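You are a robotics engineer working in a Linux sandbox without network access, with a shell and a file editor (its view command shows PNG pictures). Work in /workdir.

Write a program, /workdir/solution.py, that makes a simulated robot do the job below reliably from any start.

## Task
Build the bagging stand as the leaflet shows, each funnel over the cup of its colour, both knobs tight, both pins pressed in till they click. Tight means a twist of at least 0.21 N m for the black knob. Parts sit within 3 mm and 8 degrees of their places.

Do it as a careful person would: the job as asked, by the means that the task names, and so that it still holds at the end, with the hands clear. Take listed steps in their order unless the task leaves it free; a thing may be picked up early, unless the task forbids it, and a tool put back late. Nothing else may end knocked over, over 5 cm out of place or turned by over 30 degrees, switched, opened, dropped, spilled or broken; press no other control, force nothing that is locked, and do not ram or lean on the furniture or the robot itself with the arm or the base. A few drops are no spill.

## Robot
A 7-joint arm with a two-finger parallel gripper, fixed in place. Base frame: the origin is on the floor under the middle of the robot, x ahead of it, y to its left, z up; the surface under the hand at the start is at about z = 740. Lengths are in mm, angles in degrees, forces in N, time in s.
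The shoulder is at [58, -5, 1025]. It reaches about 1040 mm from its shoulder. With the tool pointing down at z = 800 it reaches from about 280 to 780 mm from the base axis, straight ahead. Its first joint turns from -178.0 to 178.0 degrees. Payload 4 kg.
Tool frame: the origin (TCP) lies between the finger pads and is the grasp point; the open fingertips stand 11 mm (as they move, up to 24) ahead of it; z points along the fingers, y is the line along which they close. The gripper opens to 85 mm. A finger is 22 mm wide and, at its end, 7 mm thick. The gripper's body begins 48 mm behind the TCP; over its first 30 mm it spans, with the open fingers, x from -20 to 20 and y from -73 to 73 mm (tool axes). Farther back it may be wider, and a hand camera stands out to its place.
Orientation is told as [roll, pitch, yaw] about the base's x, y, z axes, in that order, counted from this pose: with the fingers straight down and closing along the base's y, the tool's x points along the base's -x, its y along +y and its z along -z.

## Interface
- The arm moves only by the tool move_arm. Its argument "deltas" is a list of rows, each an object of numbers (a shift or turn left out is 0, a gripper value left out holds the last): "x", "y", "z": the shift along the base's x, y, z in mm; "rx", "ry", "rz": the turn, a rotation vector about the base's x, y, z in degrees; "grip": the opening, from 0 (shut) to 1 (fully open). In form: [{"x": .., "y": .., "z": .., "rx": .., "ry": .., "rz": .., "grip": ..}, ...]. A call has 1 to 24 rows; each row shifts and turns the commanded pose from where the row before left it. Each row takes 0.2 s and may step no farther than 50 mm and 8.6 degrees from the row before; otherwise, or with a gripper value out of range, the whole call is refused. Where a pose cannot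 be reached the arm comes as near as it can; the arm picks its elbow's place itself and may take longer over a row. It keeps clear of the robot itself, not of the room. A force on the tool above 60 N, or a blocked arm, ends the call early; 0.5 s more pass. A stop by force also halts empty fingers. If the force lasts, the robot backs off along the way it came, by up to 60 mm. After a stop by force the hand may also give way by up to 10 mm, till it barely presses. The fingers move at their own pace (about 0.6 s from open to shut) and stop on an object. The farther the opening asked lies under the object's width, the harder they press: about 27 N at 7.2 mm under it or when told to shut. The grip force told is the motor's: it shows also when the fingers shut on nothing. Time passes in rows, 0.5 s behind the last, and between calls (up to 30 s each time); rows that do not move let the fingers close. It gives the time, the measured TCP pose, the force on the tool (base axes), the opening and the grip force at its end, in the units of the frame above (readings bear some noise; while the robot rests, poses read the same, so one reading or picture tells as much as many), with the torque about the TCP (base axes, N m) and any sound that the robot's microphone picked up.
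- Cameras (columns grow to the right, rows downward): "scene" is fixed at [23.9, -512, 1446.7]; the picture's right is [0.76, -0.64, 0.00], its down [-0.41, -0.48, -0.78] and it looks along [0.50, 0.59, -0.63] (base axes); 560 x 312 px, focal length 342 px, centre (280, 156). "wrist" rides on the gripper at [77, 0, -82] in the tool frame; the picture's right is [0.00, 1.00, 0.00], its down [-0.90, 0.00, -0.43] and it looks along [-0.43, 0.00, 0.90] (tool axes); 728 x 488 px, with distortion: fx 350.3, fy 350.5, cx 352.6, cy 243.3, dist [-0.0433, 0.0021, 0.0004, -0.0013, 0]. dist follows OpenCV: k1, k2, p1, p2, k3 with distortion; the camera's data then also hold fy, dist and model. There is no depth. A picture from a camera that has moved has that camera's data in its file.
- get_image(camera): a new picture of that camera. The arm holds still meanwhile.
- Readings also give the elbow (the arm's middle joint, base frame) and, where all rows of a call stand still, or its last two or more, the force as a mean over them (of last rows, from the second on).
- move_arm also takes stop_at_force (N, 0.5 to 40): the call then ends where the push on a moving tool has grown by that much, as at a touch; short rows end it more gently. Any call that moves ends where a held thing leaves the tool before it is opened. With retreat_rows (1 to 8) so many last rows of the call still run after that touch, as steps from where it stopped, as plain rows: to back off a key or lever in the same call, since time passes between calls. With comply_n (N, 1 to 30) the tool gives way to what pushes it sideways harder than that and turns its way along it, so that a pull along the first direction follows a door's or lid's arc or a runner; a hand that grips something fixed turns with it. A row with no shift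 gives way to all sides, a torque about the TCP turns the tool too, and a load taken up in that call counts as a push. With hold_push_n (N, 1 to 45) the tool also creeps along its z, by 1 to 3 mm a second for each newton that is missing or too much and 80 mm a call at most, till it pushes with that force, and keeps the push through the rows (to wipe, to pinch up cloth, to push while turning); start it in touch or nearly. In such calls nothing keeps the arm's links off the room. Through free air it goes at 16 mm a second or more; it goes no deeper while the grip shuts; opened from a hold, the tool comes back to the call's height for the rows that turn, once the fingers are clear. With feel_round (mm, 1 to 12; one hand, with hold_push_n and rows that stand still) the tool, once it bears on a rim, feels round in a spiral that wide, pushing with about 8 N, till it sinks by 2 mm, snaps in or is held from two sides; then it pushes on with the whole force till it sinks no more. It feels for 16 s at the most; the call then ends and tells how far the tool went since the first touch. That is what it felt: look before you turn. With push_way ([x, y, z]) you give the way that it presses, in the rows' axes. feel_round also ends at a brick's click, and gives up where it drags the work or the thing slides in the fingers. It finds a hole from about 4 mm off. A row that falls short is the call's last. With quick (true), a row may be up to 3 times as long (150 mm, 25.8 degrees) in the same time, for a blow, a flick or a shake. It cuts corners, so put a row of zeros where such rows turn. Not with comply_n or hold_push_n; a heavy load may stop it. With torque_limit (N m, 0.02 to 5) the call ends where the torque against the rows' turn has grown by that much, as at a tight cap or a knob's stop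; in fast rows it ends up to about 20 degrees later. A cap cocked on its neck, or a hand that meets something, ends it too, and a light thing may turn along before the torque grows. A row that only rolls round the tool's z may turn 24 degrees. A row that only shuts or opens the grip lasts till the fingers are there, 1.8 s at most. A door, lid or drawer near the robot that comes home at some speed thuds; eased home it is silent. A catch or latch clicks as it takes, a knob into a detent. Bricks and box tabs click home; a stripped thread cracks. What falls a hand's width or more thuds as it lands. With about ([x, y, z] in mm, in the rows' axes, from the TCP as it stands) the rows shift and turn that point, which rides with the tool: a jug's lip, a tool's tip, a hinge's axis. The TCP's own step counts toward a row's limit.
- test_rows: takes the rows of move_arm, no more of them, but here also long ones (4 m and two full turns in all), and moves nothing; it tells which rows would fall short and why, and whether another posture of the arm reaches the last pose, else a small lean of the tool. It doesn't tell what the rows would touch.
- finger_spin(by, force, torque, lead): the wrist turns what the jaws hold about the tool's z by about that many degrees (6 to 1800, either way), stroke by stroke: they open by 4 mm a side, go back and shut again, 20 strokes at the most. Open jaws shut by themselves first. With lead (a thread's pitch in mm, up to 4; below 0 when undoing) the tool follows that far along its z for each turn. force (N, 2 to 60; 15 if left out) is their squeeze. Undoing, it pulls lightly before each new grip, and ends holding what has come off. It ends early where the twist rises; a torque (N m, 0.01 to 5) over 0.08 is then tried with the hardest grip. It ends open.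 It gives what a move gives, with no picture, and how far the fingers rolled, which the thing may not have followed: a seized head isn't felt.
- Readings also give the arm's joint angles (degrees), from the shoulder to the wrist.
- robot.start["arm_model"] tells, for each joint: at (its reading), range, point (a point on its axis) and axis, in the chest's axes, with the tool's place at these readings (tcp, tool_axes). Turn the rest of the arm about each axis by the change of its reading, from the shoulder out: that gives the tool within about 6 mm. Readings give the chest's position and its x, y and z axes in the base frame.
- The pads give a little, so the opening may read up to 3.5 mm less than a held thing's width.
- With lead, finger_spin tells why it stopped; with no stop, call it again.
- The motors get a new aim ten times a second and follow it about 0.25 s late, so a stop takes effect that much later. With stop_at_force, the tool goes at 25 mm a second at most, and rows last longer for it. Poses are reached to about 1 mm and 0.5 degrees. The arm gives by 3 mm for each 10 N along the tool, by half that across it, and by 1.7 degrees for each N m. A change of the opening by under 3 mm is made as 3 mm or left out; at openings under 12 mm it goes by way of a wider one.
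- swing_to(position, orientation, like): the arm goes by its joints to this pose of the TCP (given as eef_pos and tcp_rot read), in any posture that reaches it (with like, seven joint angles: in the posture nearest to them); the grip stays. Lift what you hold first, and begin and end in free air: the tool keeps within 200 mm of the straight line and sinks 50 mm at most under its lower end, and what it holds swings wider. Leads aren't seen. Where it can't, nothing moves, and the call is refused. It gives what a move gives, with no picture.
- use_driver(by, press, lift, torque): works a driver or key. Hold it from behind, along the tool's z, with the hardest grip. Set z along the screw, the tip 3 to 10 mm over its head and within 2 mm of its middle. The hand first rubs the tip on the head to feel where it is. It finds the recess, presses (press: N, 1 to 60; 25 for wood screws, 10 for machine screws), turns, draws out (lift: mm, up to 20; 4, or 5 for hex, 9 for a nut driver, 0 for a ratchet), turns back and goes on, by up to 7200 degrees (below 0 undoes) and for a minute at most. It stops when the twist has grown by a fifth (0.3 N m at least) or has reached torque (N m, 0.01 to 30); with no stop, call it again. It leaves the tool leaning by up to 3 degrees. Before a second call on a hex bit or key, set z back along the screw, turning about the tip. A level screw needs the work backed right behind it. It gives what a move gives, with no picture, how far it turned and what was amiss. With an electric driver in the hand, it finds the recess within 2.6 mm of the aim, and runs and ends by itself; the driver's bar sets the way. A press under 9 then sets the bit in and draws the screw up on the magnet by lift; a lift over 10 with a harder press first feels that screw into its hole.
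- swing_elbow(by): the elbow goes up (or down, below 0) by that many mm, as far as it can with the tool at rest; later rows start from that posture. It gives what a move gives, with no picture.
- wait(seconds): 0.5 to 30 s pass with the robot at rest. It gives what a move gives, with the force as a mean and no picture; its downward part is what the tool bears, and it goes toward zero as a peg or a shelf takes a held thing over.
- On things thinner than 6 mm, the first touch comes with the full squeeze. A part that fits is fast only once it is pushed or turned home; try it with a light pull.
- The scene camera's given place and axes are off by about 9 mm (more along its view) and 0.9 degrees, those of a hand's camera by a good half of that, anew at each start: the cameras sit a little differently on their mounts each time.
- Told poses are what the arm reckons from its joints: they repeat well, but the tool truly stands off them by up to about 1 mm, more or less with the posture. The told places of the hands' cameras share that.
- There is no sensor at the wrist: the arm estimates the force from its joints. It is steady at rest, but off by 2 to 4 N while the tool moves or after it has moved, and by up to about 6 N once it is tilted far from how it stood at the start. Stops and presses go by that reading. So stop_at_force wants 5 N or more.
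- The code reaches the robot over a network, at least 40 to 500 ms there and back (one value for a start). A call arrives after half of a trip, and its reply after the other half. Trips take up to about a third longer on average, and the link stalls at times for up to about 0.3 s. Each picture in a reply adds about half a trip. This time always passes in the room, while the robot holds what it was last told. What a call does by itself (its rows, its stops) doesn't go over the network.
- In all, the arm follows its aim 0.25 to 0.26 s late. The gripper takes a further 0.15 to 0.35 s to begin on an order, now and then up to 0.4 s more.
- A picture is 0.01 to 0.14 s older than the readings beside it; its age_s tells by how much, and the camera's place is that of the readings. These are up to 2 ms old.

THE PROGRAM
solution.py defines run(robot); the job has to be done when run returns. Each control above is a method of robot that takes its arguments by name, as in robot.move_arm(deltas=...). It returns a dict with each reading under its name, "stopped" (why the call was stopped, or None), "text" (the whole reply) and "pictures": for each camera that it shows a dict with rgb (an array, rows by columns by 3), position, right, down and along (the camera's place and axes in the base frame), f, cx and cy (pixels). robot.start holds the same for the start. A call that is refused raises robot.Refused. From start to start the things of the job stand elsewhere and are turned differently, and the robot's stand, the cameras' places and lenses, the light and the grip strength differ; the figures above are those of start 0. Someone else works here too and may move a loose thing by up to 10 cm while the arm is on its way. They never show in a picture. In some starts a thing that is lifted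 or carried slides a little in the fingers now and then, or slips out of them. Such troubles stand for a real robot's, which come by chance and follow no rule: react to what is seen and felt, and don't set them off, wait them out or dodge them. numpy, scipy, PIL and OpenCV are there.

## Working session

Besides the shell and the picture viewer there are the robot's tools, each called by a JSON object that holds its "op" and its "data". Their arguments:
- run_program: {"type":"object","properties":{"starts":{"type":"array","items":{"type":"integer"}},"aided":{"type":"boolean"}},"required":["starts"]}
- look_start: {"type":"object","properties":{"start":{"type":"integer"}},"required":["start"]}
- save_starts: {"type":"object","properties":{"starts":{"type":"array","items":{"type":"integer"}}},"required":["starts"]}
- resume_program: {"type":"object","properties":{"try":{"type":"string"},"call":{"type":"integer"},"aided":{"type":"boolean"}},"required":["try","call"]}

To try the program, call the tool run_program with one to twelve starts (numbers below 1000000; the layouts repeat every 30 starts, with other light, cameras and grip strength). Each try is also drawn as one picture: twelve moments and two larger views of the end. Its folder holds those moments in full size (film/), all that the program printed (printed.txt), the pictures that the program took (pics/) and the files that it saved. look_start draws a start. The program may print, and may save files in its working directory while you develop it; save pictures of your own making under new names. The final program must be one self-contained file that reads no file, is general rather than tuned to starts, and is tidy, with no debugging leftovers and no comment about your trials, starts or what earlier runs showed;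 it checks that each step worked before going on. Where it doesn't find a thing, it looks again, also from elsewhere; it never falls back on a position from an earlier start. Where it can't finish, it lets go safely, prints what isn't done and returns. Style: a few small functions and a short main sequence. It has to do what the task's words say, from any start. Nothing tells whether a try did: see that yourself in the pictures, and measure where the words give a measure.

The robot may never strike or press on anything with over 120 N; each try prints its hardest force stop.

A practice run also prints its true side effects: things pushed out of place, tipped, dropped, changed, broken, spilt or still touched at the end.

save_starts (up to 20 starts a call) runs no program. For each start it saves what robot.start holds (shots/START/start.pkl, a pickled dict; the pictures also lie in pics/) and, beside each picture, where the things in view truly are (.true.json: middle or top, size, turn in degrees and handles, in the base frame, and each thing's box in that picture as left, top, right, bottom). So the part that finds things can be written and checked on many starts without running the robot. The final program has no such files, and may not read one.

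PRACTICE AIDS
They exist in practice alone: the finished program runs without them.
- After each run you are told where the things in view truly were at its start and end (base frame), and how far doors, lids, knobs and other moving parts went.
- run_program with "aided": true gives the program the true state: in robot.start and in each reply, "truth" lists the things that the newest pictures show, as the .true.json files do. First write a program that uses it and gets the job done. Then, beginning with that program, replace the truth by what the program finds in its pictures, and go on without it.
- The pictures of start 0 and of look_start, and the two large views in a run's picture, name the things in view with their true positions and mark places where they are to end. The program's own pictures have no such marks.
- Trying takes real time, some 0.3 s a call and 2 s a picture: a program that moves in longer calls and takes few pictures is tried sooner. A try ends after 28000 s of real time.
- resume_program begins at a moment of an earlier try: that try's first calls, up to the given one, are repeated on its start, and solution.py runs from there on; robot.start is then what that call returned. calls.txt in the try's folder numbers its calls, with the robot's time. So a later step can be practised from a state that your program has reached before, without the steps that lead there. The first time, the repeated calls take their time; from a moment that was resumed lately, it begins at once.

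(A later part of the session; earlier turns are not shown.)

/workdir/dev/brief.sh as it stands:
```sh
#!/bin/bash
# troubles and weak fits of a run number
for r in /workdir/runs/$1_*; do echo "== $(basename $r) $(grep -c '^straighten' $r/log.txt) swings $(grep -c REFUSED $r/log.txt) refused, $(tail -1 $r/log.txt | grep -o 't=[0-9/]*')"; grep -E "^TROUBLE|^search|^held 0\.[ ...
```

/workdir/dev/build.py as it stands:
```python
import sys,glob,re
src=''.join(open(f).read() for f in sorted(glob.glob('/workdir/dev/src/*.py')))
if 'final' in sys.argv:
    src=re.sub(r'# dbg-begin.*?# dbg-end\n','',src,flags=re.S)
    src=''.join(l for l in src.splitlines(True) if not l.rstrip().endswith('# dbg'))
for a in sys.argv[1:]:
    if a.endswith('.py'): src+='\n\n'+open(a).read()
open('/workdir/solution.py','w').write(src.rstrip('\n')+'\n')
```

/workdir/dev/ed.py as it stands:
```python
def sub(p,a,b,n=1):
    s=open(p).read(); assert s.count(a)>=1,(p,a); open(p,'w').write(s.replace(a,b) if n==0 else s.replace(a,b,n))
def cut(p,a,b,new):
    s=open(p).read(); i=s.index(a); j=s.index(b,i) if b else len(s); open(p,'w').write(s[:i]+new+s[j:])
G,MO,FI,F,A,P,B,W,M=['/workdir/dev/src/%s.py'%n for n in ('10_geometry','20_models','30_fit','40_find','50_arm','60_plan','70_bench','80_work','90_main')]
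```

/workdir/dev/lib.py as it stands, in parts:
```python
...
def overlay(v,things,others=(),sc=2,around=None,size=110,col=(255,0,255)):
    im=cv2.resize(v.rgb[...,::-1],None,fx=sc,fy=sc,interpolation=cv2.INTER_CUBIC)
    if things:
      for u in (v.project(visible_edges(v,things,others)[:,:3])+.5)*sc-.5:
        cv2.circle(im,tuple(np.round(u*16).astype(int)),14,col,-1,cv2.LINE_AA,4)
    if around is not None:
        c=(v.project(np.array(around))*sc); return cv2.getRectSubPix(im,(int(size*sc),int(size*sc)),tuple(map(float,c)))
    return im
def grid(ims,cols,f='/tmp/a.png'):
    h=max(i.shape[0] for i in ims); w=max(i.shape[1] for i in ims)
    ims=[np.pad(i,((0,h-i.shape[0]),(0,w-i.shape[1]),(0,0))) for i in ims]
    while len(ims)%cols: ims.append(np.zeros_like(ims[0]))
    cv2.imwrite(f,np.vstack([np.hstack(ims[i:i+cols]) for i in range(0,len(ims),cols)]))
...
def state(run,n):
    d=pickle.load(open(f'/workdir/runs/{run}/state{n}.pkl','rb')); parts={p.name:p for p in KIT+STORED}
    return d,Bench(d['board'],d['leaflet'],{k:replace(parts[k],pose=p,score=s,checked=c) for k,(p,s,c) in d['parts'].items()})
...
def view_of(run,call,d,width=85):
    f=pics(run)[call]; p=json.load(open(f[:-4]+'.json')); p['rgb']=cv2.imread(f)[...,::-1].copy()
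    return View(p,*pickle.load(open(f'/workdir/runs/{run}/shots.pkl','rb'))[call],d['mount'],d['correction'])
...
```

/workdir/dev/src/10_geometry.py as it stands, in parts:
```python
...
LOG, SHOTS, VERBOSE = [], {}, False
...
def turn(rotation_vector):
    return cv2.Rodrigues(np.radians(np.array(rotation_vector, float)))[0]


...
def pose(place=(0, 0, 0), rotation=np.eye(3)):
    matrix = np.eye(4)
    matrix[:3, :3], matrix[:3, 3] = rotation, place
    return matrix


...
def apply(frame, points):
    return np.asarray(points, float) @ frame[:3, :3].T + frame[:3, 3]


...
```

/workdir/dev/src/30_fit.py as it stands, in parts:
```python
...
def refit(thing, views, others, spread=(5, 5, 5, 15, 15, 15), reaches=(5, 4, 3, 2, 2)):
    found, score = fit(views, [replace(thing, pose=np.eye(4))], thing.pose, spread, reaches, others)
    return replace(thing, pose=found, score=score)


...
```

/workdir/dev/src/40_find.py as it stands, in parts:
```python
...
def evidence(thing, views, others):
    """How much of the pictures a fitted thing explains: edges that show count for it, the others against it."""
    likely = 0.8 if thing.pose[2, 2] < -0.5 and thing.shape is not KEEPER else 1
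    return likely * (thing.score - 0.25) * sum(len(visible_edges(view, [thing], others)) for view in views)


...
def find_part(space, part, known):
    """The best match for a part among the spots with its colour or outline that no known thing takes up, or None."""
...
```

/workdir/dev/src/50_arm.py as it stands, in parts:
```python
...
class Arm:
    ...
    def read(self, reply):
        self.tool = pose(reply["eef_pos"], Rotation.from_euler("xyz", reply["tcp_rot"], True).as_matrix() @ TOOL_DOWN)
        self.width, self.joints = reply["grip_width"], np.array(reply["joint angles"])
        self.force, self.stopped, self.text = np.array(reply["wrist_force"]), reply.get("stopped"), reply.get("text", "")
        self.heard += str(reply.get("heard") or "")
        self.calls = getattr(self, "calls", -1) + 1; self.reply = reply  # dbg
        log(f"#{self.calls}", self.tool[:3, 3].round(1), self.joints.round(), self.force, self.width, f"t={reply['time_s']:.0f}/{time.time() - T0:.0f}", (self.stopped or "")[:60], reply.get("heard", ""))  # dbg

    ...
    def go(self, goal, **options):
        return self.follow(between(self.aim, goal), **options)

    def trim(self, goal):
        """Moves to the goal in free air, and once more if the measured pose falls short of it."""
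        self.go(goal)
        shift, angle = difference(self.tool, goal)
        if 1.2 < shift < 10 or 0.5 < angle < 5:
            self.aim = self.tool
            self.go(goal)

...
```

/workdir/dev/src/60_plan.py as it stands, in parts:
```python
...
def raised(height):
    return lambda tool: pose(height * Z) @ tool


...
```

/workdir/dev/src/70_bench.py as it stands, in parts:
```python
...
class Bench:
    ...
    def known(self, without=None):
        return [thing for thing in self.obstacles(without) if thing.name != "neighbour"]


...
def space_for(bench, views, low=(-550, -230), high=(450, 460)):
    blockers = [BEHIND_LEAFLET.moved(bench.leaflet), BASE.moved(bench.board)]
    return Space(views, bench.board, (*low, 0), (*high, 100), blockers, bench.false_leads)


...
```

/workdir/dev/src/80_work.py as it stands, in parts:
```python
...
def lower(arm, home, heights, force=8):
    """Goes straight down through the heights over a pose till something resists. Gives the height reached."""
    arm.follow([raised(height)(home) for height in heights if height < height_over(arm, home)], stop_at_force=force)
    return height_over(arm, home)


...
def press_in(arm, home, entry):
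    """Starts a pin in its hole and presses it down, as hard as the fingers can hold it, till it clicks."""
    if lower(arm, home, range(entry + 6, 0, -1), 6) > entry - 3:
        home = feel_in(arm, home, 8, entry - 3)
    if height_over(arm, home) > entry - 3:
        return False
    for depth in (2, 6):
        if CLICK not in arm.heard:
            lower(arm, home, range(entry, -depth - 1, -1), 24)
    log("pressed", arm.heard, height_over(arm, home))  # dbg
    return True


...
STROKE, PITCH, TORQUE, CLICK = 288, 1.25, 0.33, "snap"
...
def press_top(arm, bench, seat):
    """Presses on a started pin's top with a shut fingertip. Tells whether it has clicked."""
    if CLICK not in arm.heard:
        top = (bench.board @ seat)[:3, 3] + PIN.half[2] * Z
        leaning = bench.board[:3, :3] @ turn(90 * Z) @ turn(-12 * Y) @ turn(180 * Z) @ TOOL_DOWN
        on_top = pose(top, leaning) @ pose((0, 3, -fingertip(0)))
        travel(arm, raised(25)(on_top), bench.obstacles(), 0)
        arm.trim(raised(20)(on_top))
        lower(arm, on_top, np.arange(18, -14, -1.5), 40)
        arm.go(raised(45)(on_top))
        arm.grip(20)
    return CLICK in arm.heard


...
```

```bash
cd /workdir; sed -n '/=== state14/,/=== state15/p' runs/034_start155/log.txt | cut -c1-170 | grep -v look | head -70
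```

```text
=== state14 at call 387 time 671.00 real 1542
plan near pin True 0.03 22 leans 0.00 0.00
#388 [666.4 239.8 853.1] [  6.  64. -48.  49.  43.  80. -26.] [-0.5 -0.6 -1. ] 22.00 t=675/1546  
confirm near pin 0.35 [-0.15 -0.55 -0.02] 0.96 | truth [-0.9 -1.   0. ] tilt 0
TROUBLE the near pin is not where it was 
#390 [666.2 239.9 893.1] [  7.  62. -48.  46.  41.  85. -24.] [-0.1  0.2 -0.1] 22.00 t=676/1548  
#391 [591.2 284.9 983. ] [ 14.  35. -42.  91.  64.  57. -57.] [ 0.8 -2.7  1.1] 85.10 t=679/1550  
#393 [658.5 237.9 988.1] [ -3.  45. -53.  69.  44.  65. -29.] [ 0.2 -3.   0. ] 85.10 t=681/1553  
#395 [636.7 157.7 984.9] [-34.  44. -67.  93.  37.  38. -23.] [ 0.  -3.2 -0.6] 85.10 t=682/1555  
search near pin 3 0.48 [331.89 129.99  34.22]
#397 [612.3 255.9 884. ] [ 19.  40. -26.  98.  72.  41. -68.] [ 1.8 -2.3  0.8] 85.10 t=686/1561  
#399 [645.6 233.3 887.4] [ -2.  48. -45.  82.  47.  49. -36.] [-0.3 -2.7  0.4] 85.10 t=688/1563  
#401 [635.1 194.3 885.1] [-23.  47. -52. 100.  46.  22. -33.] [-0.3 -2.3  0.3] 85.10 t=689/1566  
inspected 0.59 [332.78 128.82  37.74] 0.70 | truth [-0.8 -0.2 -0.7] tilt 0
plan near pin True 0.72 22 leans 12.00 12.00
#403 [654.6 235.8 848.5] [  2.  54. -43.  73.  45.  57. -36.] [ 1.  -2.2  0. ] 22.40 t=693/1572  
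confirm near pin 0.52 [-2.57 -0.36 -0.07] 1.14 | truth [1.7 0.2 2.6] tilt 0
#405 [654.  235.  843.2] [  2.  55. -43.  72.  44.  57. -35.] [-0.1 -2.   0.1] 22.40 t=694/1574  
#406 [654.9 236.  844.4] [  2.  55. -43.  72.  44.  58. -35.] [ 0.  -1.4  0.2] 22.40 t=695/1575  
#407 [662.5 238.7 805. ] [  3.  59. -41.  71.  46.  55. -36.] [ 0.7 -0.8  0. ] 22.40 t=698/1577  
#408 [662.5 238.7 804.9] [  3.  59. -41.  71.  46.  55. -36.] [ 0.6 -0.8  0.1] 6.10 t=699/1583  
#409 [662.4 238.5 830.5] [  3.  57. -42.  70.  44.  57. -34.] [ 0.4 -0.3  0.4] 6.10 t=700/1589  
#410 [292.8 419.1 831.3] [ 29.  43. -49. 109.  54.  41. -49.] [ 0.3 -2.8 -0.4] 6.10 t=705/1599  
held 0.55 [0.1  0.33 0.06] [0.03 2.94 0.01] | truth [0.7 2.  3.2] tilt 1
board 0.58 [ 0.   -0.11 -0.22] [ 0.   -0.   -0.05]
#412 [293.5 421.3 831.7] [ 30.  45. -50. 105.  52.  46. -46.] [ 1.  -2.7  0.4] 6.10 t=706/1609  
held 0.61 [-0.14  0.04  0.26] [0.   0.01 0.01] | truth [0.6 1.4 3.2] tilt 2
board 0.59 [-0.2  -0.13  0.19] [ 0. -0.  0.]
#414 [293.4 421.1 831.8] [ 30.  44. -50. 105.  52.  46. -46.] [ 1.  -2.7  0.3] 6.10 t=707/1618  
#415 [292.6 421.5 817.7] [ 31.  46. -48. 106.  53.  44. -47.] [-0.4 -1.6  0.3] 6.10 t=710/1651 stopped in row 16: the force on the tool changed by as much  
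#416 [294.  421.6 811.4] [ 31.  46. -48. 106.  54.  43. -48.] [ 0.  -1.3  6.4] 6.10 t=713/1675  
#417 [293.9 421.3 810.6] [ 31.  46. -47. 106.  54.  43. -48.] [-1.  -2.6 13.8] 6.10 t=715/1695  
pressed  0.80
#418 [293.9 421.2 810.5] [ 31.  46. -47. 106.  54.  42. -48.] [ 0.3 -0.8  0.1] 12.90 t=717/1706  
#419 [293.6 420.9 849.1] [ 29.  42. -51. 104.  49.  47. -44.] [ 0.2 -1.5 -0.6] 12.90 t=718/1707  
#420 [292.8 415.7 853.2] [ 33.  38. -45. 107.  48.  43. -60.] [-0.1 -1.4 -0.7] 0.00 t=720/1709  
#421 [292.1 416.4 848.4] [ 33.  39. -45. 108.  50.  42. -61.] [ 0.2 -1.8  0.3] 0.00 t=720/1710  
#422 [292.8 415.  848.1] [ 33.  38. -45. 108.  50.  42. -62.] [ 0.  -1.3  0.5] 0.00 t=721/1711  
#423 [293.4 419.1 831.1] [ 36.  39. -41. 110.  54.  37. -66.] [-1.5 -6.  29.1] 0.00 t=726/1738  
#424 [291.7 411.9 857.6] [ 32.  38. -47. 107.  48.  45. -59.] [ 0.  -0.7  0.4] 0.00 t=727/1744  
#425 [291.5 412.1 857.6] [ 32.  38. -47. 107.  48.  45. -59.] [-0.3 -0.5  0.5] 20.10 t=728/1746  
TROUBLE the near pin is not home 
#426 [291.2 412.2 898. ] [ 29.  35. -50. 104.  43.  50. -54.] [ 0.7 -1.4 -1.2] 20.10 t=730/1746  
#427 [206.8 414.8 985.3] [ 52.  18. -48. 116.  59.  55. -75.] [-0.4 -2.2  0.1] 85.10 t=731/1748  
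#429 [290.  414.8 988.4] [ 19.  24. -60. 104.  36.  50. -39.] [-1.1 -2.5 -1.3] 85.10 t=733/1751  
#431 [317.7 337.5 985.8] [-27.  24. -80. 123.  11.  24.  -5.] [ 0.3 -2.1  0.4] 85.10 t=734/1753  
search near pin 3 0.50 [-59.07  -3.73  45.07]
#433 [241.3 403.  895.3] [ 74.  22. -13. 126.  74.  35. -90.] [ 0.9 -2.8  0. ] 85.10 t=739/1760  
#435 [281.4 404.2 899.2] [ 32.  26. -41. 115.  41.  33. -46.] [ 1.7 -2.5 -0.3] 85.10 t=741/1762  
#437 [295.8 365.3 895.3] [  4.  27. -50. 131.  40.   2. -35.] [-0.3 -3.  -1.2] 85.10 t=742/1765  
inspected 0.56 [-60.45  -4.7   41.82] 2.19 | truth [ 0.3 -0.1  1.3] tilt 1
#439 [292.5 416.1 853.7] [ 42.  33. -31. 108.  37.  36. -51.] [-0.6 -1.6  0.7] 0.00 t=746/1771  
#440 [292.2 416.  848.6] [ 42.  34. -30. 108.  38.  36. -51.] [-1.4 -1.3  0.5] 0.00 t=746/1772  
#441 [293.4 418.7 828.3] [ 44.  36. -27. 110.  40.  31. -54.] [-1.5 -3.7 23.9] 0.00 t=751/1799  snap
#442 [290.4 412.7 861.1] [ 40.  33. -33. 108.  36.  38. -50.] [ 0.4 -1.   0.1] 0.00 t=752/1806  
#443 [290.6 412.8 861. ] [ 40.  33. -33. 108.  36.  39. -50.] [ 0.5 -0.9  0. ] 20.10 t=754/1807  
board 0.64 [-0.3  -0.1   0.02] [-0.   -0.    0.07]
seated? near pin 0.56 [ 0.01  0.35 -0.01] 0.02 | truth [0.5 0.4 0.1] tilt 1
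=== state15 at call 444 time 753.80 real 1808
```

```bash
cd /workdir; for r in runs/0{27,29,30,34}_*; do echo $r; sed -n '/=== state13/,/=== state15/p' $r/log.txt | grep -E "snap|^pressed| 0.00 t=.*stopped" | sed -E 's/^#([0-9]+) \[[^]]* ([0-9.]+) ?\] \[[^]]*\] /\1 z\2 /; s/t=[0-9/]*//; s/stopped in row ([0-9]+):.*by as much/stop\1/' | cut -c1-80 | tr '\n' '|'; echo; done; sed -n '/=== state13/,/=== state14/p' runs/034_start155/log.txt | cut -c1-170 | grep -v look | tail -22; grep -E '^ *(42[2-4]|44[01]) ' runs/034_start155/calls.txt | cut -c1-300
```

```text
runs/027_start122
pressed  -0.22|
runs/027_start130
392 z808.4 [-0.2 -3.4 11.8] 6.10   snap|pressed snap -0.92|407 z808.6 [ 2.  -0.1  8.2] 6.10   snap|pressed snap -0.02|
runs/027_start134
357 z809.3 [-0.6 -2.2 21.8] 6.10   snap|pressed snap 0.06|373 z808.5 [ 1.4 -2.7 20.5] 6.10   snap|pressed snap -0.50|
runs/027_start138
437 z808.5 [-1.4  0.   9.7] 5.60   snap|pressed snap -0.40|454 z808.1 [-1.1  0.   9.3] 5.60   snap|pressed snap -1.82|
runs/029_start151

runs/029_start154
567 z809.2 [-2.3 -2.7 14.5] 5.60   snap|pressed snap 0.66|583 z808.3 [ 1.4 -2.3 11.4] 5.60   snap|pressed snap -0.39|
runs/029_start166
499 z808.9 [-2.4 -2.6 10.8] 5.70   snap|pressed snap 0.62|516 z809.7 [-1.7 -3.  13.5] 5.70   snap|pressed snap 0.79|
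runs/029_start170
457 z807.6 [ 1.5 -0.1 10.3] 6.10   snap|pressed snap 0.49|474 z808.1 [ 2.  -0.4  9.7] 6.10   snap|pressed snap -0.98|
runs/030_start153
310 z808.2 [ 0.9 -1.6 18.8] 6.10   snap|pressed snap -1.01|328 z808.5 [ 1.7 -3.9 11.2] 6.10   snap|pressed snap -0.08|
runs/030_start156
368 z809. [-3.8 -3.5 25.1] 5.50   snap|pressed snap 0.13|384 z808.4 [-0.1 -3.8 15. ] 6.00   snap|pressed snap -1.01|
runs/030_start158

runs/030_start159
283 z809.1 [-1.6 -3.9 21.5] 5.70   snap|pressed snap 0.62|302 z808.7 [ 0.4 -3.  12.8] 5.70   snap|pressed snap 0.38|
runs/034_start155
384 z810.2 [ 1.3 -4.  12.6] 5.70   snap|pressed snap 0.53|pressed  0.80|441 z828.3 [-1.5 -3.7 23.9] 0.00   snap|
runs/034_start161
359 z809.1 [-2.6 -1.9 11.8] 5.80   snap|pressed snap 0.17|369 z931.1 [-0.1 -0.3  0.2] 0.00  stopped in row 5: the held thing left the tool|395 z809.8 [-1.8 -2.6  9.2] 6.10   snap|pressed snap 3.05|
runs/034_start162
381 z807.3 [ 1.7 -3.9 10.4] 5.60   snap|pressed snap 0.06|401 z808. [-0.6 -4.3 10.3] 5.60   snap|pressed snap -0.70|
runs/034_start163

=== state13 at call 372 time 642.10 real 1398
plan far pin True 0.72 22 leans 12.00 12.00
#373 [623.9 264.8 851.5] [ -1.  56. -52.  78.  51.  57. -29.] [ 0.6 -2.4  0. ] 21.70 t=646/1401  
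confirm far pin 0.65 [-1.02 -0.7  -0.03] 1.29 | truth [ 0.4  0.1 -0.5] tilt 0
#375 [625.5 264.  847.2] [ -0.  57. -52.  76.  50.  59. -27.] [ 0.1 -1.5 -0.2] 21.70 t=648/1404  
#376 [631.8 269.2 808.1] [  1.  60. -49.  76.  52.  55. -28.] [ 0.1 -2.3 -0.2] 21.70 t=651/1407  
#377 [632.  268.9 808.3] [  1.  60. -49.  76.  52.  55. -28.] [ 0.5 -3.   0.2] 5.70 t=652/1414  
#378 [631.2 268.8 832.9] [  1.  58. -50.  75.  50.  58. -27.] [ 0.  -2.3 -0.4] 5.70 t=654/1425  
#379 [313.9 441.3 831.7] [ 27.  47. -53. 104.  58.  45. -48.] [ 0.4 -1.   0.3] 5.70 t=658/1435  
held 0.56 [ 0.3   0.2  -0.01] [-0.02  2.48 -0.06] | truth [ 0.1  0.6 -0. ] tilt 2
board 0.60 [ 0.02 -0.34 -0.63] [-0.   -0.    0.25]
#381 [314.5 441.8 832.6] [ 28.  48. -54. 101.  55.  49. -46.] [ 0.6 -1.5  1.5] 5.70 t=659/1445  
#382 [314.7 442.  814.6] [ 29.  50. -52. 102.  58.  47. -48.] [ 1.  -0.5  0.5] 5.70 t=663/1486 stopped in row 18: the force on the tool changed by as much  
#383 [315.4 441.9 811.8] [ 28.  50. -52. 102.  58.  47. -47.] [ 1.1 -2.4  7.6] 5.70 t=665/1506  
#384 [315.  441.9 810.2] [ 28.  50. -52. 102.  58.  47. -48.] [ 1.3 -4.  12.6] 5.70 t=668/1529  snap
pressed snap 0.53
#385 [314.8 441.8 810.2] [ 28.  50. -52. 102.  58.  46. -48.] [ 0.  -0.3  0.7] 12.90 t=670/1540  
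#386 [315.1 442.7 849. ] [ 26.  47. -56. 100.  53.  51. -43.] [ 1.  -0.7  0.3] 12.90 t=671/1541  
board 0.65 [0.03 0.16 0.1 ] [-0.   -0.   -0.02]
seated? far pin 0.54 [-0.25 -0.44 -0.  ] 0.26 | truth [ 0.3 -0.2  0. ] tilt 1
=== state14 at call 387 time 671.00 real 1542
422 721.2 s move_arm
423 726.2 s move_arm
424 727.2 s move_arm
440 746.5 s move_arm
441 751.4 s move_arm
```

```bash
cd /workdir; cat > /tmp/e.py <<'EOF'
exec(open('/workdir/dev/ed.py').read())
sub(W,'for depth in (2, 6):','for depth in (2, 6, 11):')
sub(W,'''        arm.trim(raised(20)(on_top))
        lower(arm, on_top, np.arange(18, -14, -1.5), 40)
        arm.go(raised(45)(on_top))
''','''        for depth in (12, 26):
            if CLICK not in arm.heard:
                arm.trim(raised(20)(on_top))
                lower(arm, on_top, np.linspace(18, -depth, 23), 40)
        arm.go(raised(45)(on_top))
''')
EOF
python /tmp/e.py; cat options.txt; python dev/build.py; python -c "import solution" && echo ok
```

```text
dict(fast=True)
ok
```

{"op": "run_program", "data": {"starts": [195,197,199,201], "aided": true}}

```text
start 195: the program ran to its end; ended at 660 s after 350 calls; force stops 0; side effects: none; picture: runs/035_start195/film.png
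truly, at the start (base frame, mm): funnel bridge middle [339.0, 311.0, 765.0], turned -45.0 degrees; blue catch cup middle [286.0, 548.0, 777.0], turned -45.0 degrees; blue stand funnel middle [296.0, 750.0, 770.0], turned -114.0 degrees; yellow catch cup middle [350.0, 612.0, 777.0], turned -45.0 degrees; yellow stand funnel middle [109.0, 460.0, 779.0], turned 50.0 degrees; red catch cup middle [266.0, 277.0, 771.0], turned -2.0 degrees; red stand funnel middle [219.0, 615.0, 781.0], turned -45.0 degrees; spacer tube middle [610.0, 315.0, 784.0], turned -15.0 degrees; thick washer middle [724.0, 371.0, 744.0], turned -124.0 degrees; spacer tube middle [682.0, 403.0, 749.0], turned 124.0 degrees; thick washer middle [633.0, 258.0, 753.0], turned -45.0 degrees; bag pad middle [516.0, 120.0, 762.0], turned -45.0 degrees; brass keeper bar middle [506.0, 220.0, 755.0], turned 45.0 degrees; black knob middle [792.0, 375.0, 749.0], turned -128.0 degrees; black knob middle [323.0, 226.0, 752.0], turned -78.0 degrees; bag pin middle [706.0, 270.0, 777.0], turned -45.0 degrees
truly, at the end (base frame, mm): funnel bridge middle [479.0, 451.0, 839.0], turned -45.0 degrees; blue catch cup middle [428.0, 502.0, 779.0], turned -3.0 degrees; blue stand funnel middle [428.0, 503.0, 853.0], turned -101.0 degrees; yellow catch cup middle [479.0, 451.0, 779.0], turned -68.0 degrees; yellow stand funnel middle [478.0, 451.0, 853.0], turned 67.0 degrees; red catch cup middle [529.0, 400.0, 779.0], turned 30.0 degrees; red stand funnel middle [530.0, 400.0, 853.0], turned -123.0 degrees; spacer tube middle [567.0, 363.0, 800.0], turned 21.0 degrees; thick washer middle [392.0, 539.0, 847.0], turned -95.0 degrees; spacer tube middle [392.0, 539.0, 800.0], turned -121.0 degrees; thick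 washer middle [567.0, 363.0, 847.0], turned -42.0 degrees; bag pad middle [417.0, 390.0, 770.0], turned -45.0 degrees; brass keeper bar middle [376.0, 433.0, 782.0], turned 135.0 degrees; black knob middle [391.0, 538.0, 867.0], turned -178.0 degrees; black knob middle [558.0, 378.0, 855.0], turned -140.0 degrees; bag pin middle [387.0, 444.0, 779.0], turned -11.0 degrees
The stand is built.

start 197: the program ran to its end; ended at 848 s after 416 calls; force stops 0; side effects: none; picture: runs/035_start197/film.png
truly, at the start (base frame, mm): funnel bridge middle [360.0, -70.0, 765.0], turned -90.0 degrees; blue catch cup middle [490.0, 135.0, 777.0], turned -90.0 degrees; blue stand funnel middle [591.0, 180.0, 779.0], turned -152.0 degrees; yellow catch cup middle [584.0, 350.0, 761.0], turned -6.0 degrees; yellow stand funnel middle [399.0, 274.0, 779.0], turned 124.0 degrees; red catch cup middle [282.0, 88.0, 771.0], turned 169.0 degrees; red stand funnel middle [490.0, 230.0, 781.0], turned -90.0 degrees; spacer tube middle [558.0, -391.0, 784.0], turned 22.0 degrees; thick washer middle [545.0, -311.0, 753.0], turned -133.0 degrees; spacer tube middle [655.0, -112.0, 756.0], turned -89.0 degrees; thick washer middle [560.0, -444.0, 750.0], turned 9.0 degrees; bag pad middle [350.0, -330.0, 762.0], turned -90.0 degrees; brass keeper bar middle [493.0, -414.0, 755.0], turned -18.0 degrees; black knob middle [752.0, -360.0, 749.0], turned -130.0 degrees; black knob middle [435.0, -407.0, 758.0], turned -141.0 degrees; bag pin middle [590.0, -358.0, 777.0], turned -90.0 degrees
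truly, at the end (base frame, mm): funnel bridge middle [558.0, -70.0, 839.0], turned -90.0 degrees; blue catch cup middle [558.0, 3.0, 779.0], turned -52.0 degrees; blue stand funnel middle [558.0, 3.0, 853.0], turned -121.0 degrees; yellow catch cup middle [558.0, -70.0, 779.0], turned 112.0 degrees; yellow stand funnel middle [557.0, -70.0, 853.0], turned 39.0 degrees; red catch cup middle [558.0, -141.0, 779.0], turned -153.0 degrees; red stand funnel middle [558.0, -143.0, 853.0], turned -156.0 degrees; spacer tube middle [558.0, -194.0, 800.0], turned 54.0 degrees; thick washer middle [558.0, 54.0, 847.0], turned -135.0 degrees; spacer tube middle [558.0, 54.0, 800.0], turned 17.0 degrees; bag pad middle [471.0, -69.0, 770.0], turned -90.0 degrees; brass keeper bar middle [473.0, -10.0, 782.0], turned 90.0 degrees; black knob middle [558.0, 54.0, 867.0], turned 113.0 degrees; bag pin middle [488.0, -10.0, 779.0], turned -62.0 degrees; bag pin middle [456.0, -10.0, 779.0], turned -21.0 degrees; bagging stand work board middle [460.0, -70.0, 755.0], turned -90.0 degrees
The stand is built.

start 199: the program ran to its end; ended at 621 s after 346 calls; force stops 0; side effects: none; picture: runs/035_start199/film.png
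truly, at the start (base frame, mm): funnel bridge middle [233.0, 346.0, 765.0], turned -45.0 degrees; blue catch cup middle [2.0, 711.0, 760.0], turned -133.0 degrees; blue stand funnel middle [262.0, 750.0, 770.0], turned -14.0 degrees; yellow catch cup middle [244.0, 647.0, 777.0], turned -45.0 degrees; yellow stand funnel middle [57.0, 441.0, 779.0], turned -71.0 degrees; red catch cup middle [17.0, 503.0, 775.0], turned -133.0 degrees; red stand funnel middle [113.0, 651.0, 781.0], turned -45.0 degrees; spacer tube middle [558.0, 344.0, 784.0], turned 157.0 degrees; thick washer middle [605.0, 216.0, 753.0], turned 42.0 degrees; spacer tube middle [694.0, 370.0, 775.0], turned 153.0 degrees; thick washer middle [527.0, 293.0, 753.0], turned -45.0 degrees; bag pad middle [410.0, 156.0, 762.0], turned -45.0 degrees; brass keeper bar middle [508.0, 158.0, 755.0], turned -95.0 degrees; black knob middle [568.0, 269.0, 758.0], turned 49.0 degrees; black knob middle [474.0, 242.0, 758.0], turned 142.0 degrees; bag pin middle [600.0, 305.0, 777.0], turned -45.0 degrees
truly, at the end (base frame, mm): funnel bridge middle [373.0, 487.0, 839.0], turned -45.0 degrees; blue catch cup middle [322.0, 537.0, 779.0], turned 91.0 degrees; blue stand funnel middle [322.0, 538.0, 853.0], turned -3.0 degrees; yellow catch cup middle [373.0, 487.0, 779.0], turned -67.0 degrees; yellow stand funnel middle [373.0, 486.0, 853.0], turned -73.0 degrees; red catch cup middle [425.0, 435.0, 779.0], turned -119.0 degrees; red stand funnel middle [424.0, 436.0, 853.0], turned -39.0 degrees; spacer tube middle [461.0, 398.0, 800.0], turned 167.0 degrees; thick washer middle [286.0, 574.0, 847.0], turned 92.0 degrees; thick washer middle [461.0, 399.0, 847.0], turned -17.0 degrees; bag pad middle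 [312.0, 426.0, 770.0], turned -45.0 degrees; brass keeper bar middle [270.0, 468.0, 782.0], turned -45.0 degrees; black knob middle [286.0, 574.0, 867.0], turned -7.0 degrees; black knob middle [461.0, 398.0, 867.0], turned 57.0 degrees; bag pin middle [281.0, 479.0, 779.0], turned -15.0 degrees; bag pin middle [259.0, 457.0, 779.0], turned 15.0 degrees
The stand is built.

start 201: the program ran to its end; ended at 777 s after 442 calls; force stops 0; side effects: none; picture: runs/035_start201/film.png
truly, at the start (base frame, mm): funnel bridge middle [339.0, 311.0, 765.0], turned -45.0 degrees; blue catch cup middle [195.0, 684.0, 775.0], turned 41.0 degrees; blue stand funnel middle [352.0, 618.0, 781.0], turned -153.0 degrees; yellow catch cup middle [282.0, 779.0, 766.0], turned 178.0 degrees; yellow stand funnel middle [62.0, 533.0, 779.0], turned -18.0 degrees; red catch cup middle [125.0, 472.0, 775.0], turned -117.0 degrees; red stand funnel middle [140.0, 622.0, 779.0], turned -180.0 degrees; spacer tube middle [686.0, 350.0, 775.0], turned 2.0 degrees; thick washer middle [778.0, 342.0, 744.0], turned -103.0 degrees; spacer tube middle [579.0, 457.0, 775.0], turned -159.0 degrees; thick washer middle [736.0, 289.0, 750.0], turned -119.0 degrees; bag pad middle [516.0, 120.0, 762.0], turned -45.0 degrees; brass keeper bar middle [661.0, 198.0, 755.0], turned -79.0 degrees; black knob middle [829.0, 274.0, 749.0], turned 58.0 degrees; black knob middle [684.0, 117.0, 750.0], turned -51.0 degrees; bag pin middle [706.0, 270.0, 777.0], turned -45.0 degrees
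truly, at the end (base frame, mm): funnel bridge middle [479.0, 451.0, 839.0], turned -45.0 degrees; blue catch cup middle [428.0, 502.0, 779.0], turned 71.0 degrees; blue stand funnel middle [428.0, 503.0, 853.0], turned -145.0 degrees; yellow catch cup middle [479.0, 452.0, 779.0], turned 149.0 degrees; yellow stand funnel middle [479.0, 452.0, 853.0], turned -147.0 degrees; red catch cup middle [530.0, 399.0, 779.0], turned 151.0 degrees; red stand funnel middle [531.0, 400.0, 853.0], turned 96.0 degrees; spacer tube middle [567.0, 364.0, 800.0], turned 3.0 degrees; thick washer middle [391.0, 539.0, 847.0], turned -57.0 degrees; spacer tube middle [392.0, 539.0, 800.0], turned -135.0 degrees; thick washer middle [567.0, 363.0, 847.0], turned -120.0 degrees; bag pad middle [417.0, 391.0, 770.0], turned -45.0 degrees; brass keeper bar middle [375.0, 433.0, 782.0], turned -45.0 degrees; black knob middle [567.0, 363.0, 867.0], turned 7.0 degrees; black knob middle [391.0, 539.0, 867.0], turned -144.0 degrees; bag pin middle [387.0, 444.0, 779.0], turned -13.0 degrees
the left washer is not in the fingers; trying again
stopped on the way: stopped in row 5: the held thing left the tool; the commanded pose is now the measured one; trying again
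The stand is built.
```

```bash
cd /workdir; bash dev/brief.sh 035; sed -n '/=== state9/,/=== state10/p' runs/035_start195/log.txt | cut -c1-170 | grep -v look | tail -32; cat dev/show.py
```

```text
== 035_start195 2 swings 0 refused, t=660/1932
held 0.33 [ 0.89 -0.07 0.2] [-0.01 -0.84 -0. ] | truth [-1.7 -1. 1.1] tilt 52
== 035_start197 5 swings 0 refused, t=848/2384
inspected 0.38 [320.56 98.22 43.1] 0.50 | truth [ 0.1 -0.7 1.1] tilt 0
== 035_start199 2 swings 0 refused, t=621/1798
== 035_start201 7 swings 1 refused, t=777/1977
TROUBLE the left washer is not in the fingers 
search left washer 3 0.92 [252.09 255.29 3.1]
TROUBLE slip
search yellow funnel 3 0.68 [-366.02 -171.99 24.8]
=== state9 at call 219 time 420.50 real 979
#220 [288.1 237.  862.9] [ 95.  18.  36. 140.  41.  17. -63.] [ 2.2 -0.3 -1.9] 84.80 t=424/982  
#222 [288.7 236.2 862.6] [ 95.  18.  36. 140.  41.  16. -63.] [ 2.   0.1 -3.8] 84.80 t=425/984  
#223 [288.7 236.2 862.8] [ 95.  18.  36. 140.  41.  16. -63.] [ 1.9  0.2 -3.8] 84.80 t=426/985  
straighten [ 95.  18.  36. 140.  41.  16. -63.] [ 44.   2.   0. 134.   6.  26. -14.] 0 0 44.79
#224 [307.2 216.5 926.4] [ 56.   2.  12. 134.   6.  26. -13.] [ 1.3  1.4 -3. ] 84.80 t=430/988  
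swung [11.78 -0.17 12.2   0.01 -0.88  0.49  1.07]
#225 [307.2 215.6 866.4] [ 52.  11.  11. 141.   2.   9. -10.] [ 1.  -0.7 -1.9] 84.80 t=431/989  
#227 [340.9 182.2 875.4] [-18.  20. -34. 134. -35.  25.  50.] [ 1.1 -0.8 -3. ] 84.80 t=433/992  
inspected 0.48 [  46.93 -173.52   12.01] 28.69 | truth [ 2.7 -0.1  0.5] tilt 35
plan right knob True 1.75 46 leans 28.69 0.00
#229 [350.2 212.7 810. ] [ 12.  42. -10. 105. -16.  55.  -5.] [ 2.3  2.  -0.3] 45.50 t=439/1002  
confirm right knob 0.41 [ 2.62  0.79 -0.  ] 3.65 | truth [ 0.1 -0.8  0.5] tilt 35
#231 [352.8 211.7 805.1] [ 10.  44. -11. 104. -18.  56.  -2.] [ 0.5  0.4 -0.2] 45.50 t=440/1004  
#232 [334.  221.  771.3] [ 11.  47. -12. 108. -19.  49.  -1.] [-0.5  0.1 -1.3] 45.50 t=443/1007  
#233 [333.9 221.1 771.4] [ 11.  47. -12. 108. -19.  49.  -1.] [-0.4  0.  -1.2] 30.80 t=444/1009  
#234 [334.  221.  796.4] [ 11.  44. -12. 107. -19.  53.  -2.] [-0.5  0.  -1.4] 30.80 t=446/1011  
#235 [566.9 363.5 900.6] [32. 50. -7. 57.  6. 73. -9.] [ 2.2  2.4 -2.6] 30.80 t=449/1018  
held 0.33 [ 0.89 -0.07  0.28] [-0.01 -0.84 -0.  ] | truth [-1.7 -1.   1.1] tilt 52
board 0.75 [-0.25  0.23  0.19] [ 0.    0.   -0.06]
#237 [566.7 363.2 900.4] [32. 50. -7. 57.  6. 73. -9.] [ 2.3  2.4 -2.7] 30.80 t=450/1021  
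#238 [566.8 363.  898.5] [32. 50. -7. 57.  6. 73. -9.] [ 0.6  0.1 -2.1] 30.80 t=452/1034 stopped in row 7: the force on the tool changed by as much a 
#239 [566.6 365.1 896.6] [32. 50. -7. 57.  6. 72. -9.] [-0.9  1.7  5.3] 30.10 t=454/1048  
felt {} 13.45 None
#240 [557.3 372.1 889.7] [ 34.  50.  -7.  58.   6.  72. -11.] [ 3.2 -0.1  0.2] 28.80 t=465/1145 stopped in row 5: it sank and bears again, or is held from t 
felt {'feel_round': 3} 6.55 [-9.3, 6.1, -6.2]
knob touches at 6.55
#241 [557.3 375.8 875.3] [ 44.  51.  15.  59. -12.  71. -97.] [2.  2.9 6. ] 28.80 t=468/1179  
#242 [557.2 375.8 875.5] [ 44.  51.  15.  59. -12.  71. -97.] [ 2.1 -1.7 -1. ] 37.30 t=470/1190  
#243 [557.1 371.4 914.9] [ 44.  49.  16.  56. -12.  76. -98.] [ 0.1 -0.3 -2.2] 37.30 t=471/1192  
=== state10 at call 243 time 471.30 real 1192
import sys,re
run,pat,b,a=sys.argv[1],sys.argv[2],int(sys.argv[3]),int(sys.argv[4]); mx=int(sys.argv[5]) if len(sys.argv)>5 else 99
L=[l.rstrip() for l in open(f'/workdir/runs/{run}/log.txt') if not l.rstrip().endswith('look') and not l.startswith(('swung','board'))]
last=-1
for i in [i for i,l in enumerate(L) if re.search(pat,l)][:mx]:
    if i-b>last+1: print('..')
    for l in L[max(i-b,last+1):i+a+1]:
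        l=re.sub(r'(\d)\.\d{3,}',r'\1',l); l=re.sub(r'\.(?=[ \]])','',l); l=re.sub(r' +',' ',l)
        if l.startswith('#') and 'F' not in sys.argv: l=re.sub(r'(\] \[.*?\]) \[.*?\]',r'\1',l,count=1)
        print(l[:135])
    last=max(last,i+a)
```

```bash
cd /workdir; cat > dev/t23.py <<'EOF'
exec(open('/workdir/dev/lib.py').read())
run='035_start195'; d,b=state(run,9)
ims=[]
for c in (221,226,228,230):
    v=view_of(run,c,d); ims.append(overlay(v,[],sc=3,around=(323,226,752),size=130))
v=view_of(run,236,d); ims.append(overlay(v,[],sc=3,around=apply(v.tool,(0,0,15)),size=130))
v=view_of(run,245,d); ims.append(overlay(v,[],sc=3,around=(558,378,855),size=130))
grid(ims,3)
EOF
python dev/t23.py
```

```text
Traceback (most recent call last):
  File "/workdir/dev/t23.py", line 7, in <module>
    v=view_of(run,245,d); ims.append(overlay(v,[],sc=3,around=(558,378,855),size=130))
  File "<string>", line 53, in view_of
KeyError: 245
```

View /tmp/a.png

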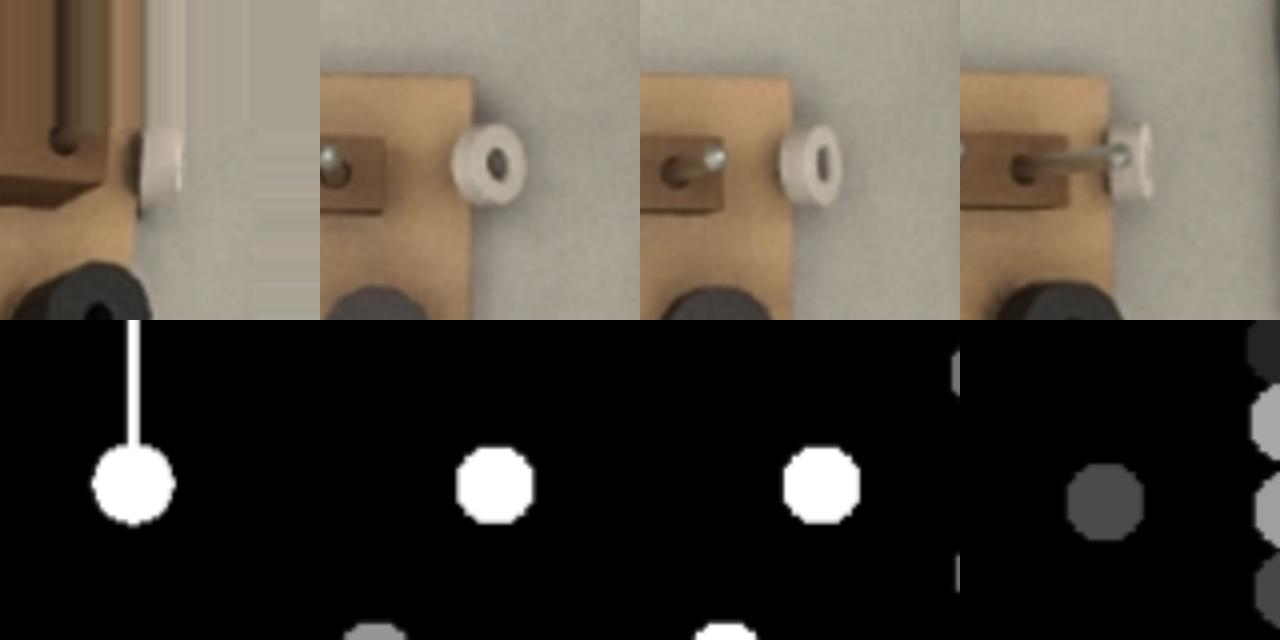

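```bash
cd /workdir; sed -i '/view_of(run,245/d' dev/t23.py; python dev/t23.py
```

```text
(no output)
```

View /tmp/a.png

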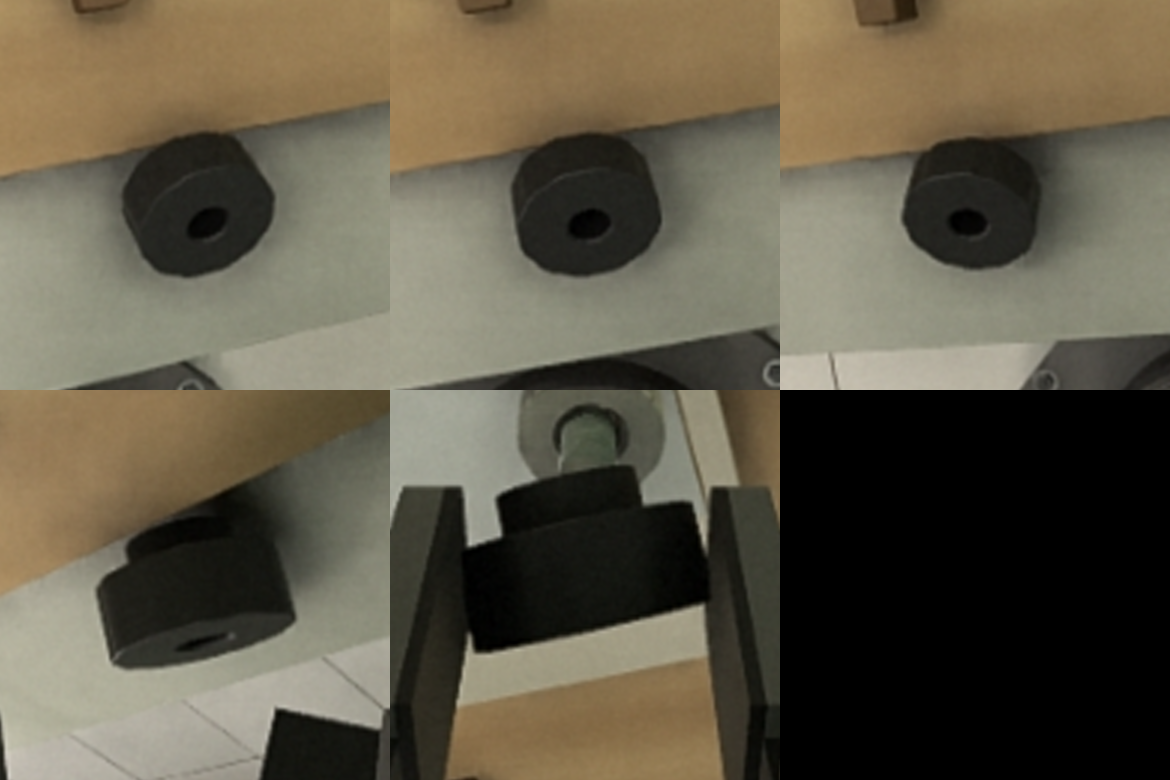

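```bash
cd /workdir; cat > dev/t23.py <<'EOF'
exec(open('/workdir/dev/lib.py').read())
run='035_start195'; d,b=state(run,9)
V=[view_of(run,c,d) for c in (221,226,228)]; p=b.parts['right knob']
print([ (v.eye-p.place).round() for v in V], p.pose[:3,2], p.score, p.place)
mid=apply(inv(b.board),p.place)[:2]
sp=space_for(b,V,mid-60,mid+60); VERBOSE=True
f=find_part(sp,replace(p,hints=[p.pose]),b.known(p)); print(LOG, f.pose[:3,2])
c=view_of(run,230,d)
for yaw in range(0,360,45):
    g=refit(replace(p,pose=pose((323,226,752),turn(yaw*Z)@turn(35*Y))),V,b.known(p),reaches=(9,7,5,4,3,2,2))
    print(yaw,round(g.score,2),g.pose[:3,2],g.place,round(evidence(g,V,b.known(p))), round(refit(g,[c],b.known(p),(3,3,.2,2,2,2)).score,2))
EOF
python dev/t23.py
```

```text
[array([-14.,  53., 213.]), array([ 22.,  13., 217.]), array([ 80., -47., 217.])] [ 0.68  0.69 -0.23] 0.4331966735208483 [326.14 228.68 753.  ]
['   spot 0.48 0.49 [  46.93 -173.52   12.01] 28.69', '   spot 0.29 0.50 [  22.24 -214.98   14.38] 106.43', '   spot 0.38 0.43 [  55.6  -168.11   13.81] 94.81', '   spot 0.19 0.28 [  48.18 -166.15   10.81] 102.50', '   spot 0.22 0.47 [  72.97 -213.98   17.6 ] 106.52', '   spot 0.19 0.28 [  48.18 -166.15   10.81] 102.50', '   spot 0.00 0.45 [  35.69 -218.92    0.97] 106.13', '   spot 0.19 0.28 [  48.18 -166.15   10.81] 102.50', '   spot 0.15 0.45 [  45.11 -155.3    26.09] 95.11', '   spot 0.24 0.48 [   8.54 -213.14   20.63] 106.55'] [ 0.44 -0.2   0.88]
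0 0.48 [ 0.4  -0.11  0.91] [320.34 225.54 750.73] 46 0.34
45 0.42 [0.56 0.52 0.64] [319.89 223.77 750.23] 32 0.33
90 0.5 [-0.09  0.32  0.94] [322.1  224.22 750.94] 49 0.29
135 0.51 [-0.11  0.31  0.94] [322.2  224.19 751.59] 51 0.3
180 0.89 [-0.35 -0.43  0.83] [322.57 226.42 751.41] 128 0.82
225 0.88 [-0.35 -0.43  0.83] [322.58 226.42 751.43] 125 0.83
270 0.89 [-0.35 -0.43  0.83] [322.56 226.42 751.39] 127 0.82
315 0.5 [ 0.43 -0.21  0.88] [320.29 225.99 751.33] 50 0.3
```

```bash
cd /workdir; for r in runs/0{27,29,30,33,34,35}_*; do awk -v r=$(basename $r) '/^plan/{p=$2" "$3" "$4} /^held 0\.[0-4]/{print r, p, $0}' $r/log.txt; done | sed -E 's/ +/ /g; s/_start/_/' | cut -c1-140
```

```text
029_154 left washer True held 0.48 [-0.13 -0.06 0.22] [-0. -0.6 0. ] | truth [1.2 0.7 0.6] tilt 3
029_170 far pin True held 0.45 [-0.17 -0.09 0.03] [-0.04 1.31 -0.08] | truth [1. 0.7 1.4] tilt 1
030_153 red funnel True held 0.14 [ 0.33 -0.45 -0.16] [ 0.01 -0.76 0.05] | truth [ 1.2 18.5 -2.8] tilt 13
030_153 red funnel True held 0.32 [5.34 0.16 4.76] [ 0.02 -15.41 0.06] | truth [0.3 9.7 1. ] tilt 6
030_153 red funnel True held 0.32 [6.35 0.27 4.2 ] [ -0.01 -13.14 0.04] | truth [ 0.4 9.5 -0.1] tilt 6
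030_153 red funnel True held 0.34 [ 2.01 -0.07 5.43] [ 0.05 -21.46 0.09] | truth [ 0.6 10.6 2.1] tilt 1
030_153 red funnel True held 0.10 [-0.53 0.3 -0.81] [-0.01 -0.87 -0.07] | truth [-0.2 14.8 -2.4] tilt 0
030_153 red funnel True held 0.33 [2.28 0.04 4.41] [ 0.04 -22.38 0.05] | truth [5.4 9.6 1.3] tilt 1
030_153 far pin True held 0.46 [-0.14 0.27 0.22] [0.01 1.85 0.03] | truth [0.6 0.6 0.9] tilt 1
030_159 near pin True held 0.48 [ 0.38 -0.05 -0.05] [-0.04 3.69 -0. ] | truth [0.9 1.8 0.1] tilt 2
034_161 bridge True 0.33 held 0.47 [-0.14 -0.14 -0.98] [-0.01 -0.14 -0.19] | truth [-0.7 1.4 0.9] tilt 0
035_195 right knob True held 0.33 [ 0.89 -0.07 0.28] [-0.01 -0.84 -0. ] | truth [-1.7 -1. 1.1] tilt 52
035_199 right washer True held 0.45 [-0.42 0.3 0.14] [-0. 2.64 -0. ] | truth [ 0.6 -0.1 -1. ] tilt 0
035_199 far pin True held 0.40 [-0.96 0.16 -0.1 ] [ 0.04 -0.16 0.08] | truth [1.3 0.2 0.3] tilt 1
035_201 right washer False held 0.47 [0.11 0.14 0.36] [-0. -4.88 -0.02] | truth [-0.4 0.3 -0.4] tilt 2
035_201 near pin True held 0.48 [-0.87 -0.31 -0.08] [-0.04 -1.1 -0.07] | truth [-0. 0.1 1. ] tilt 1
```

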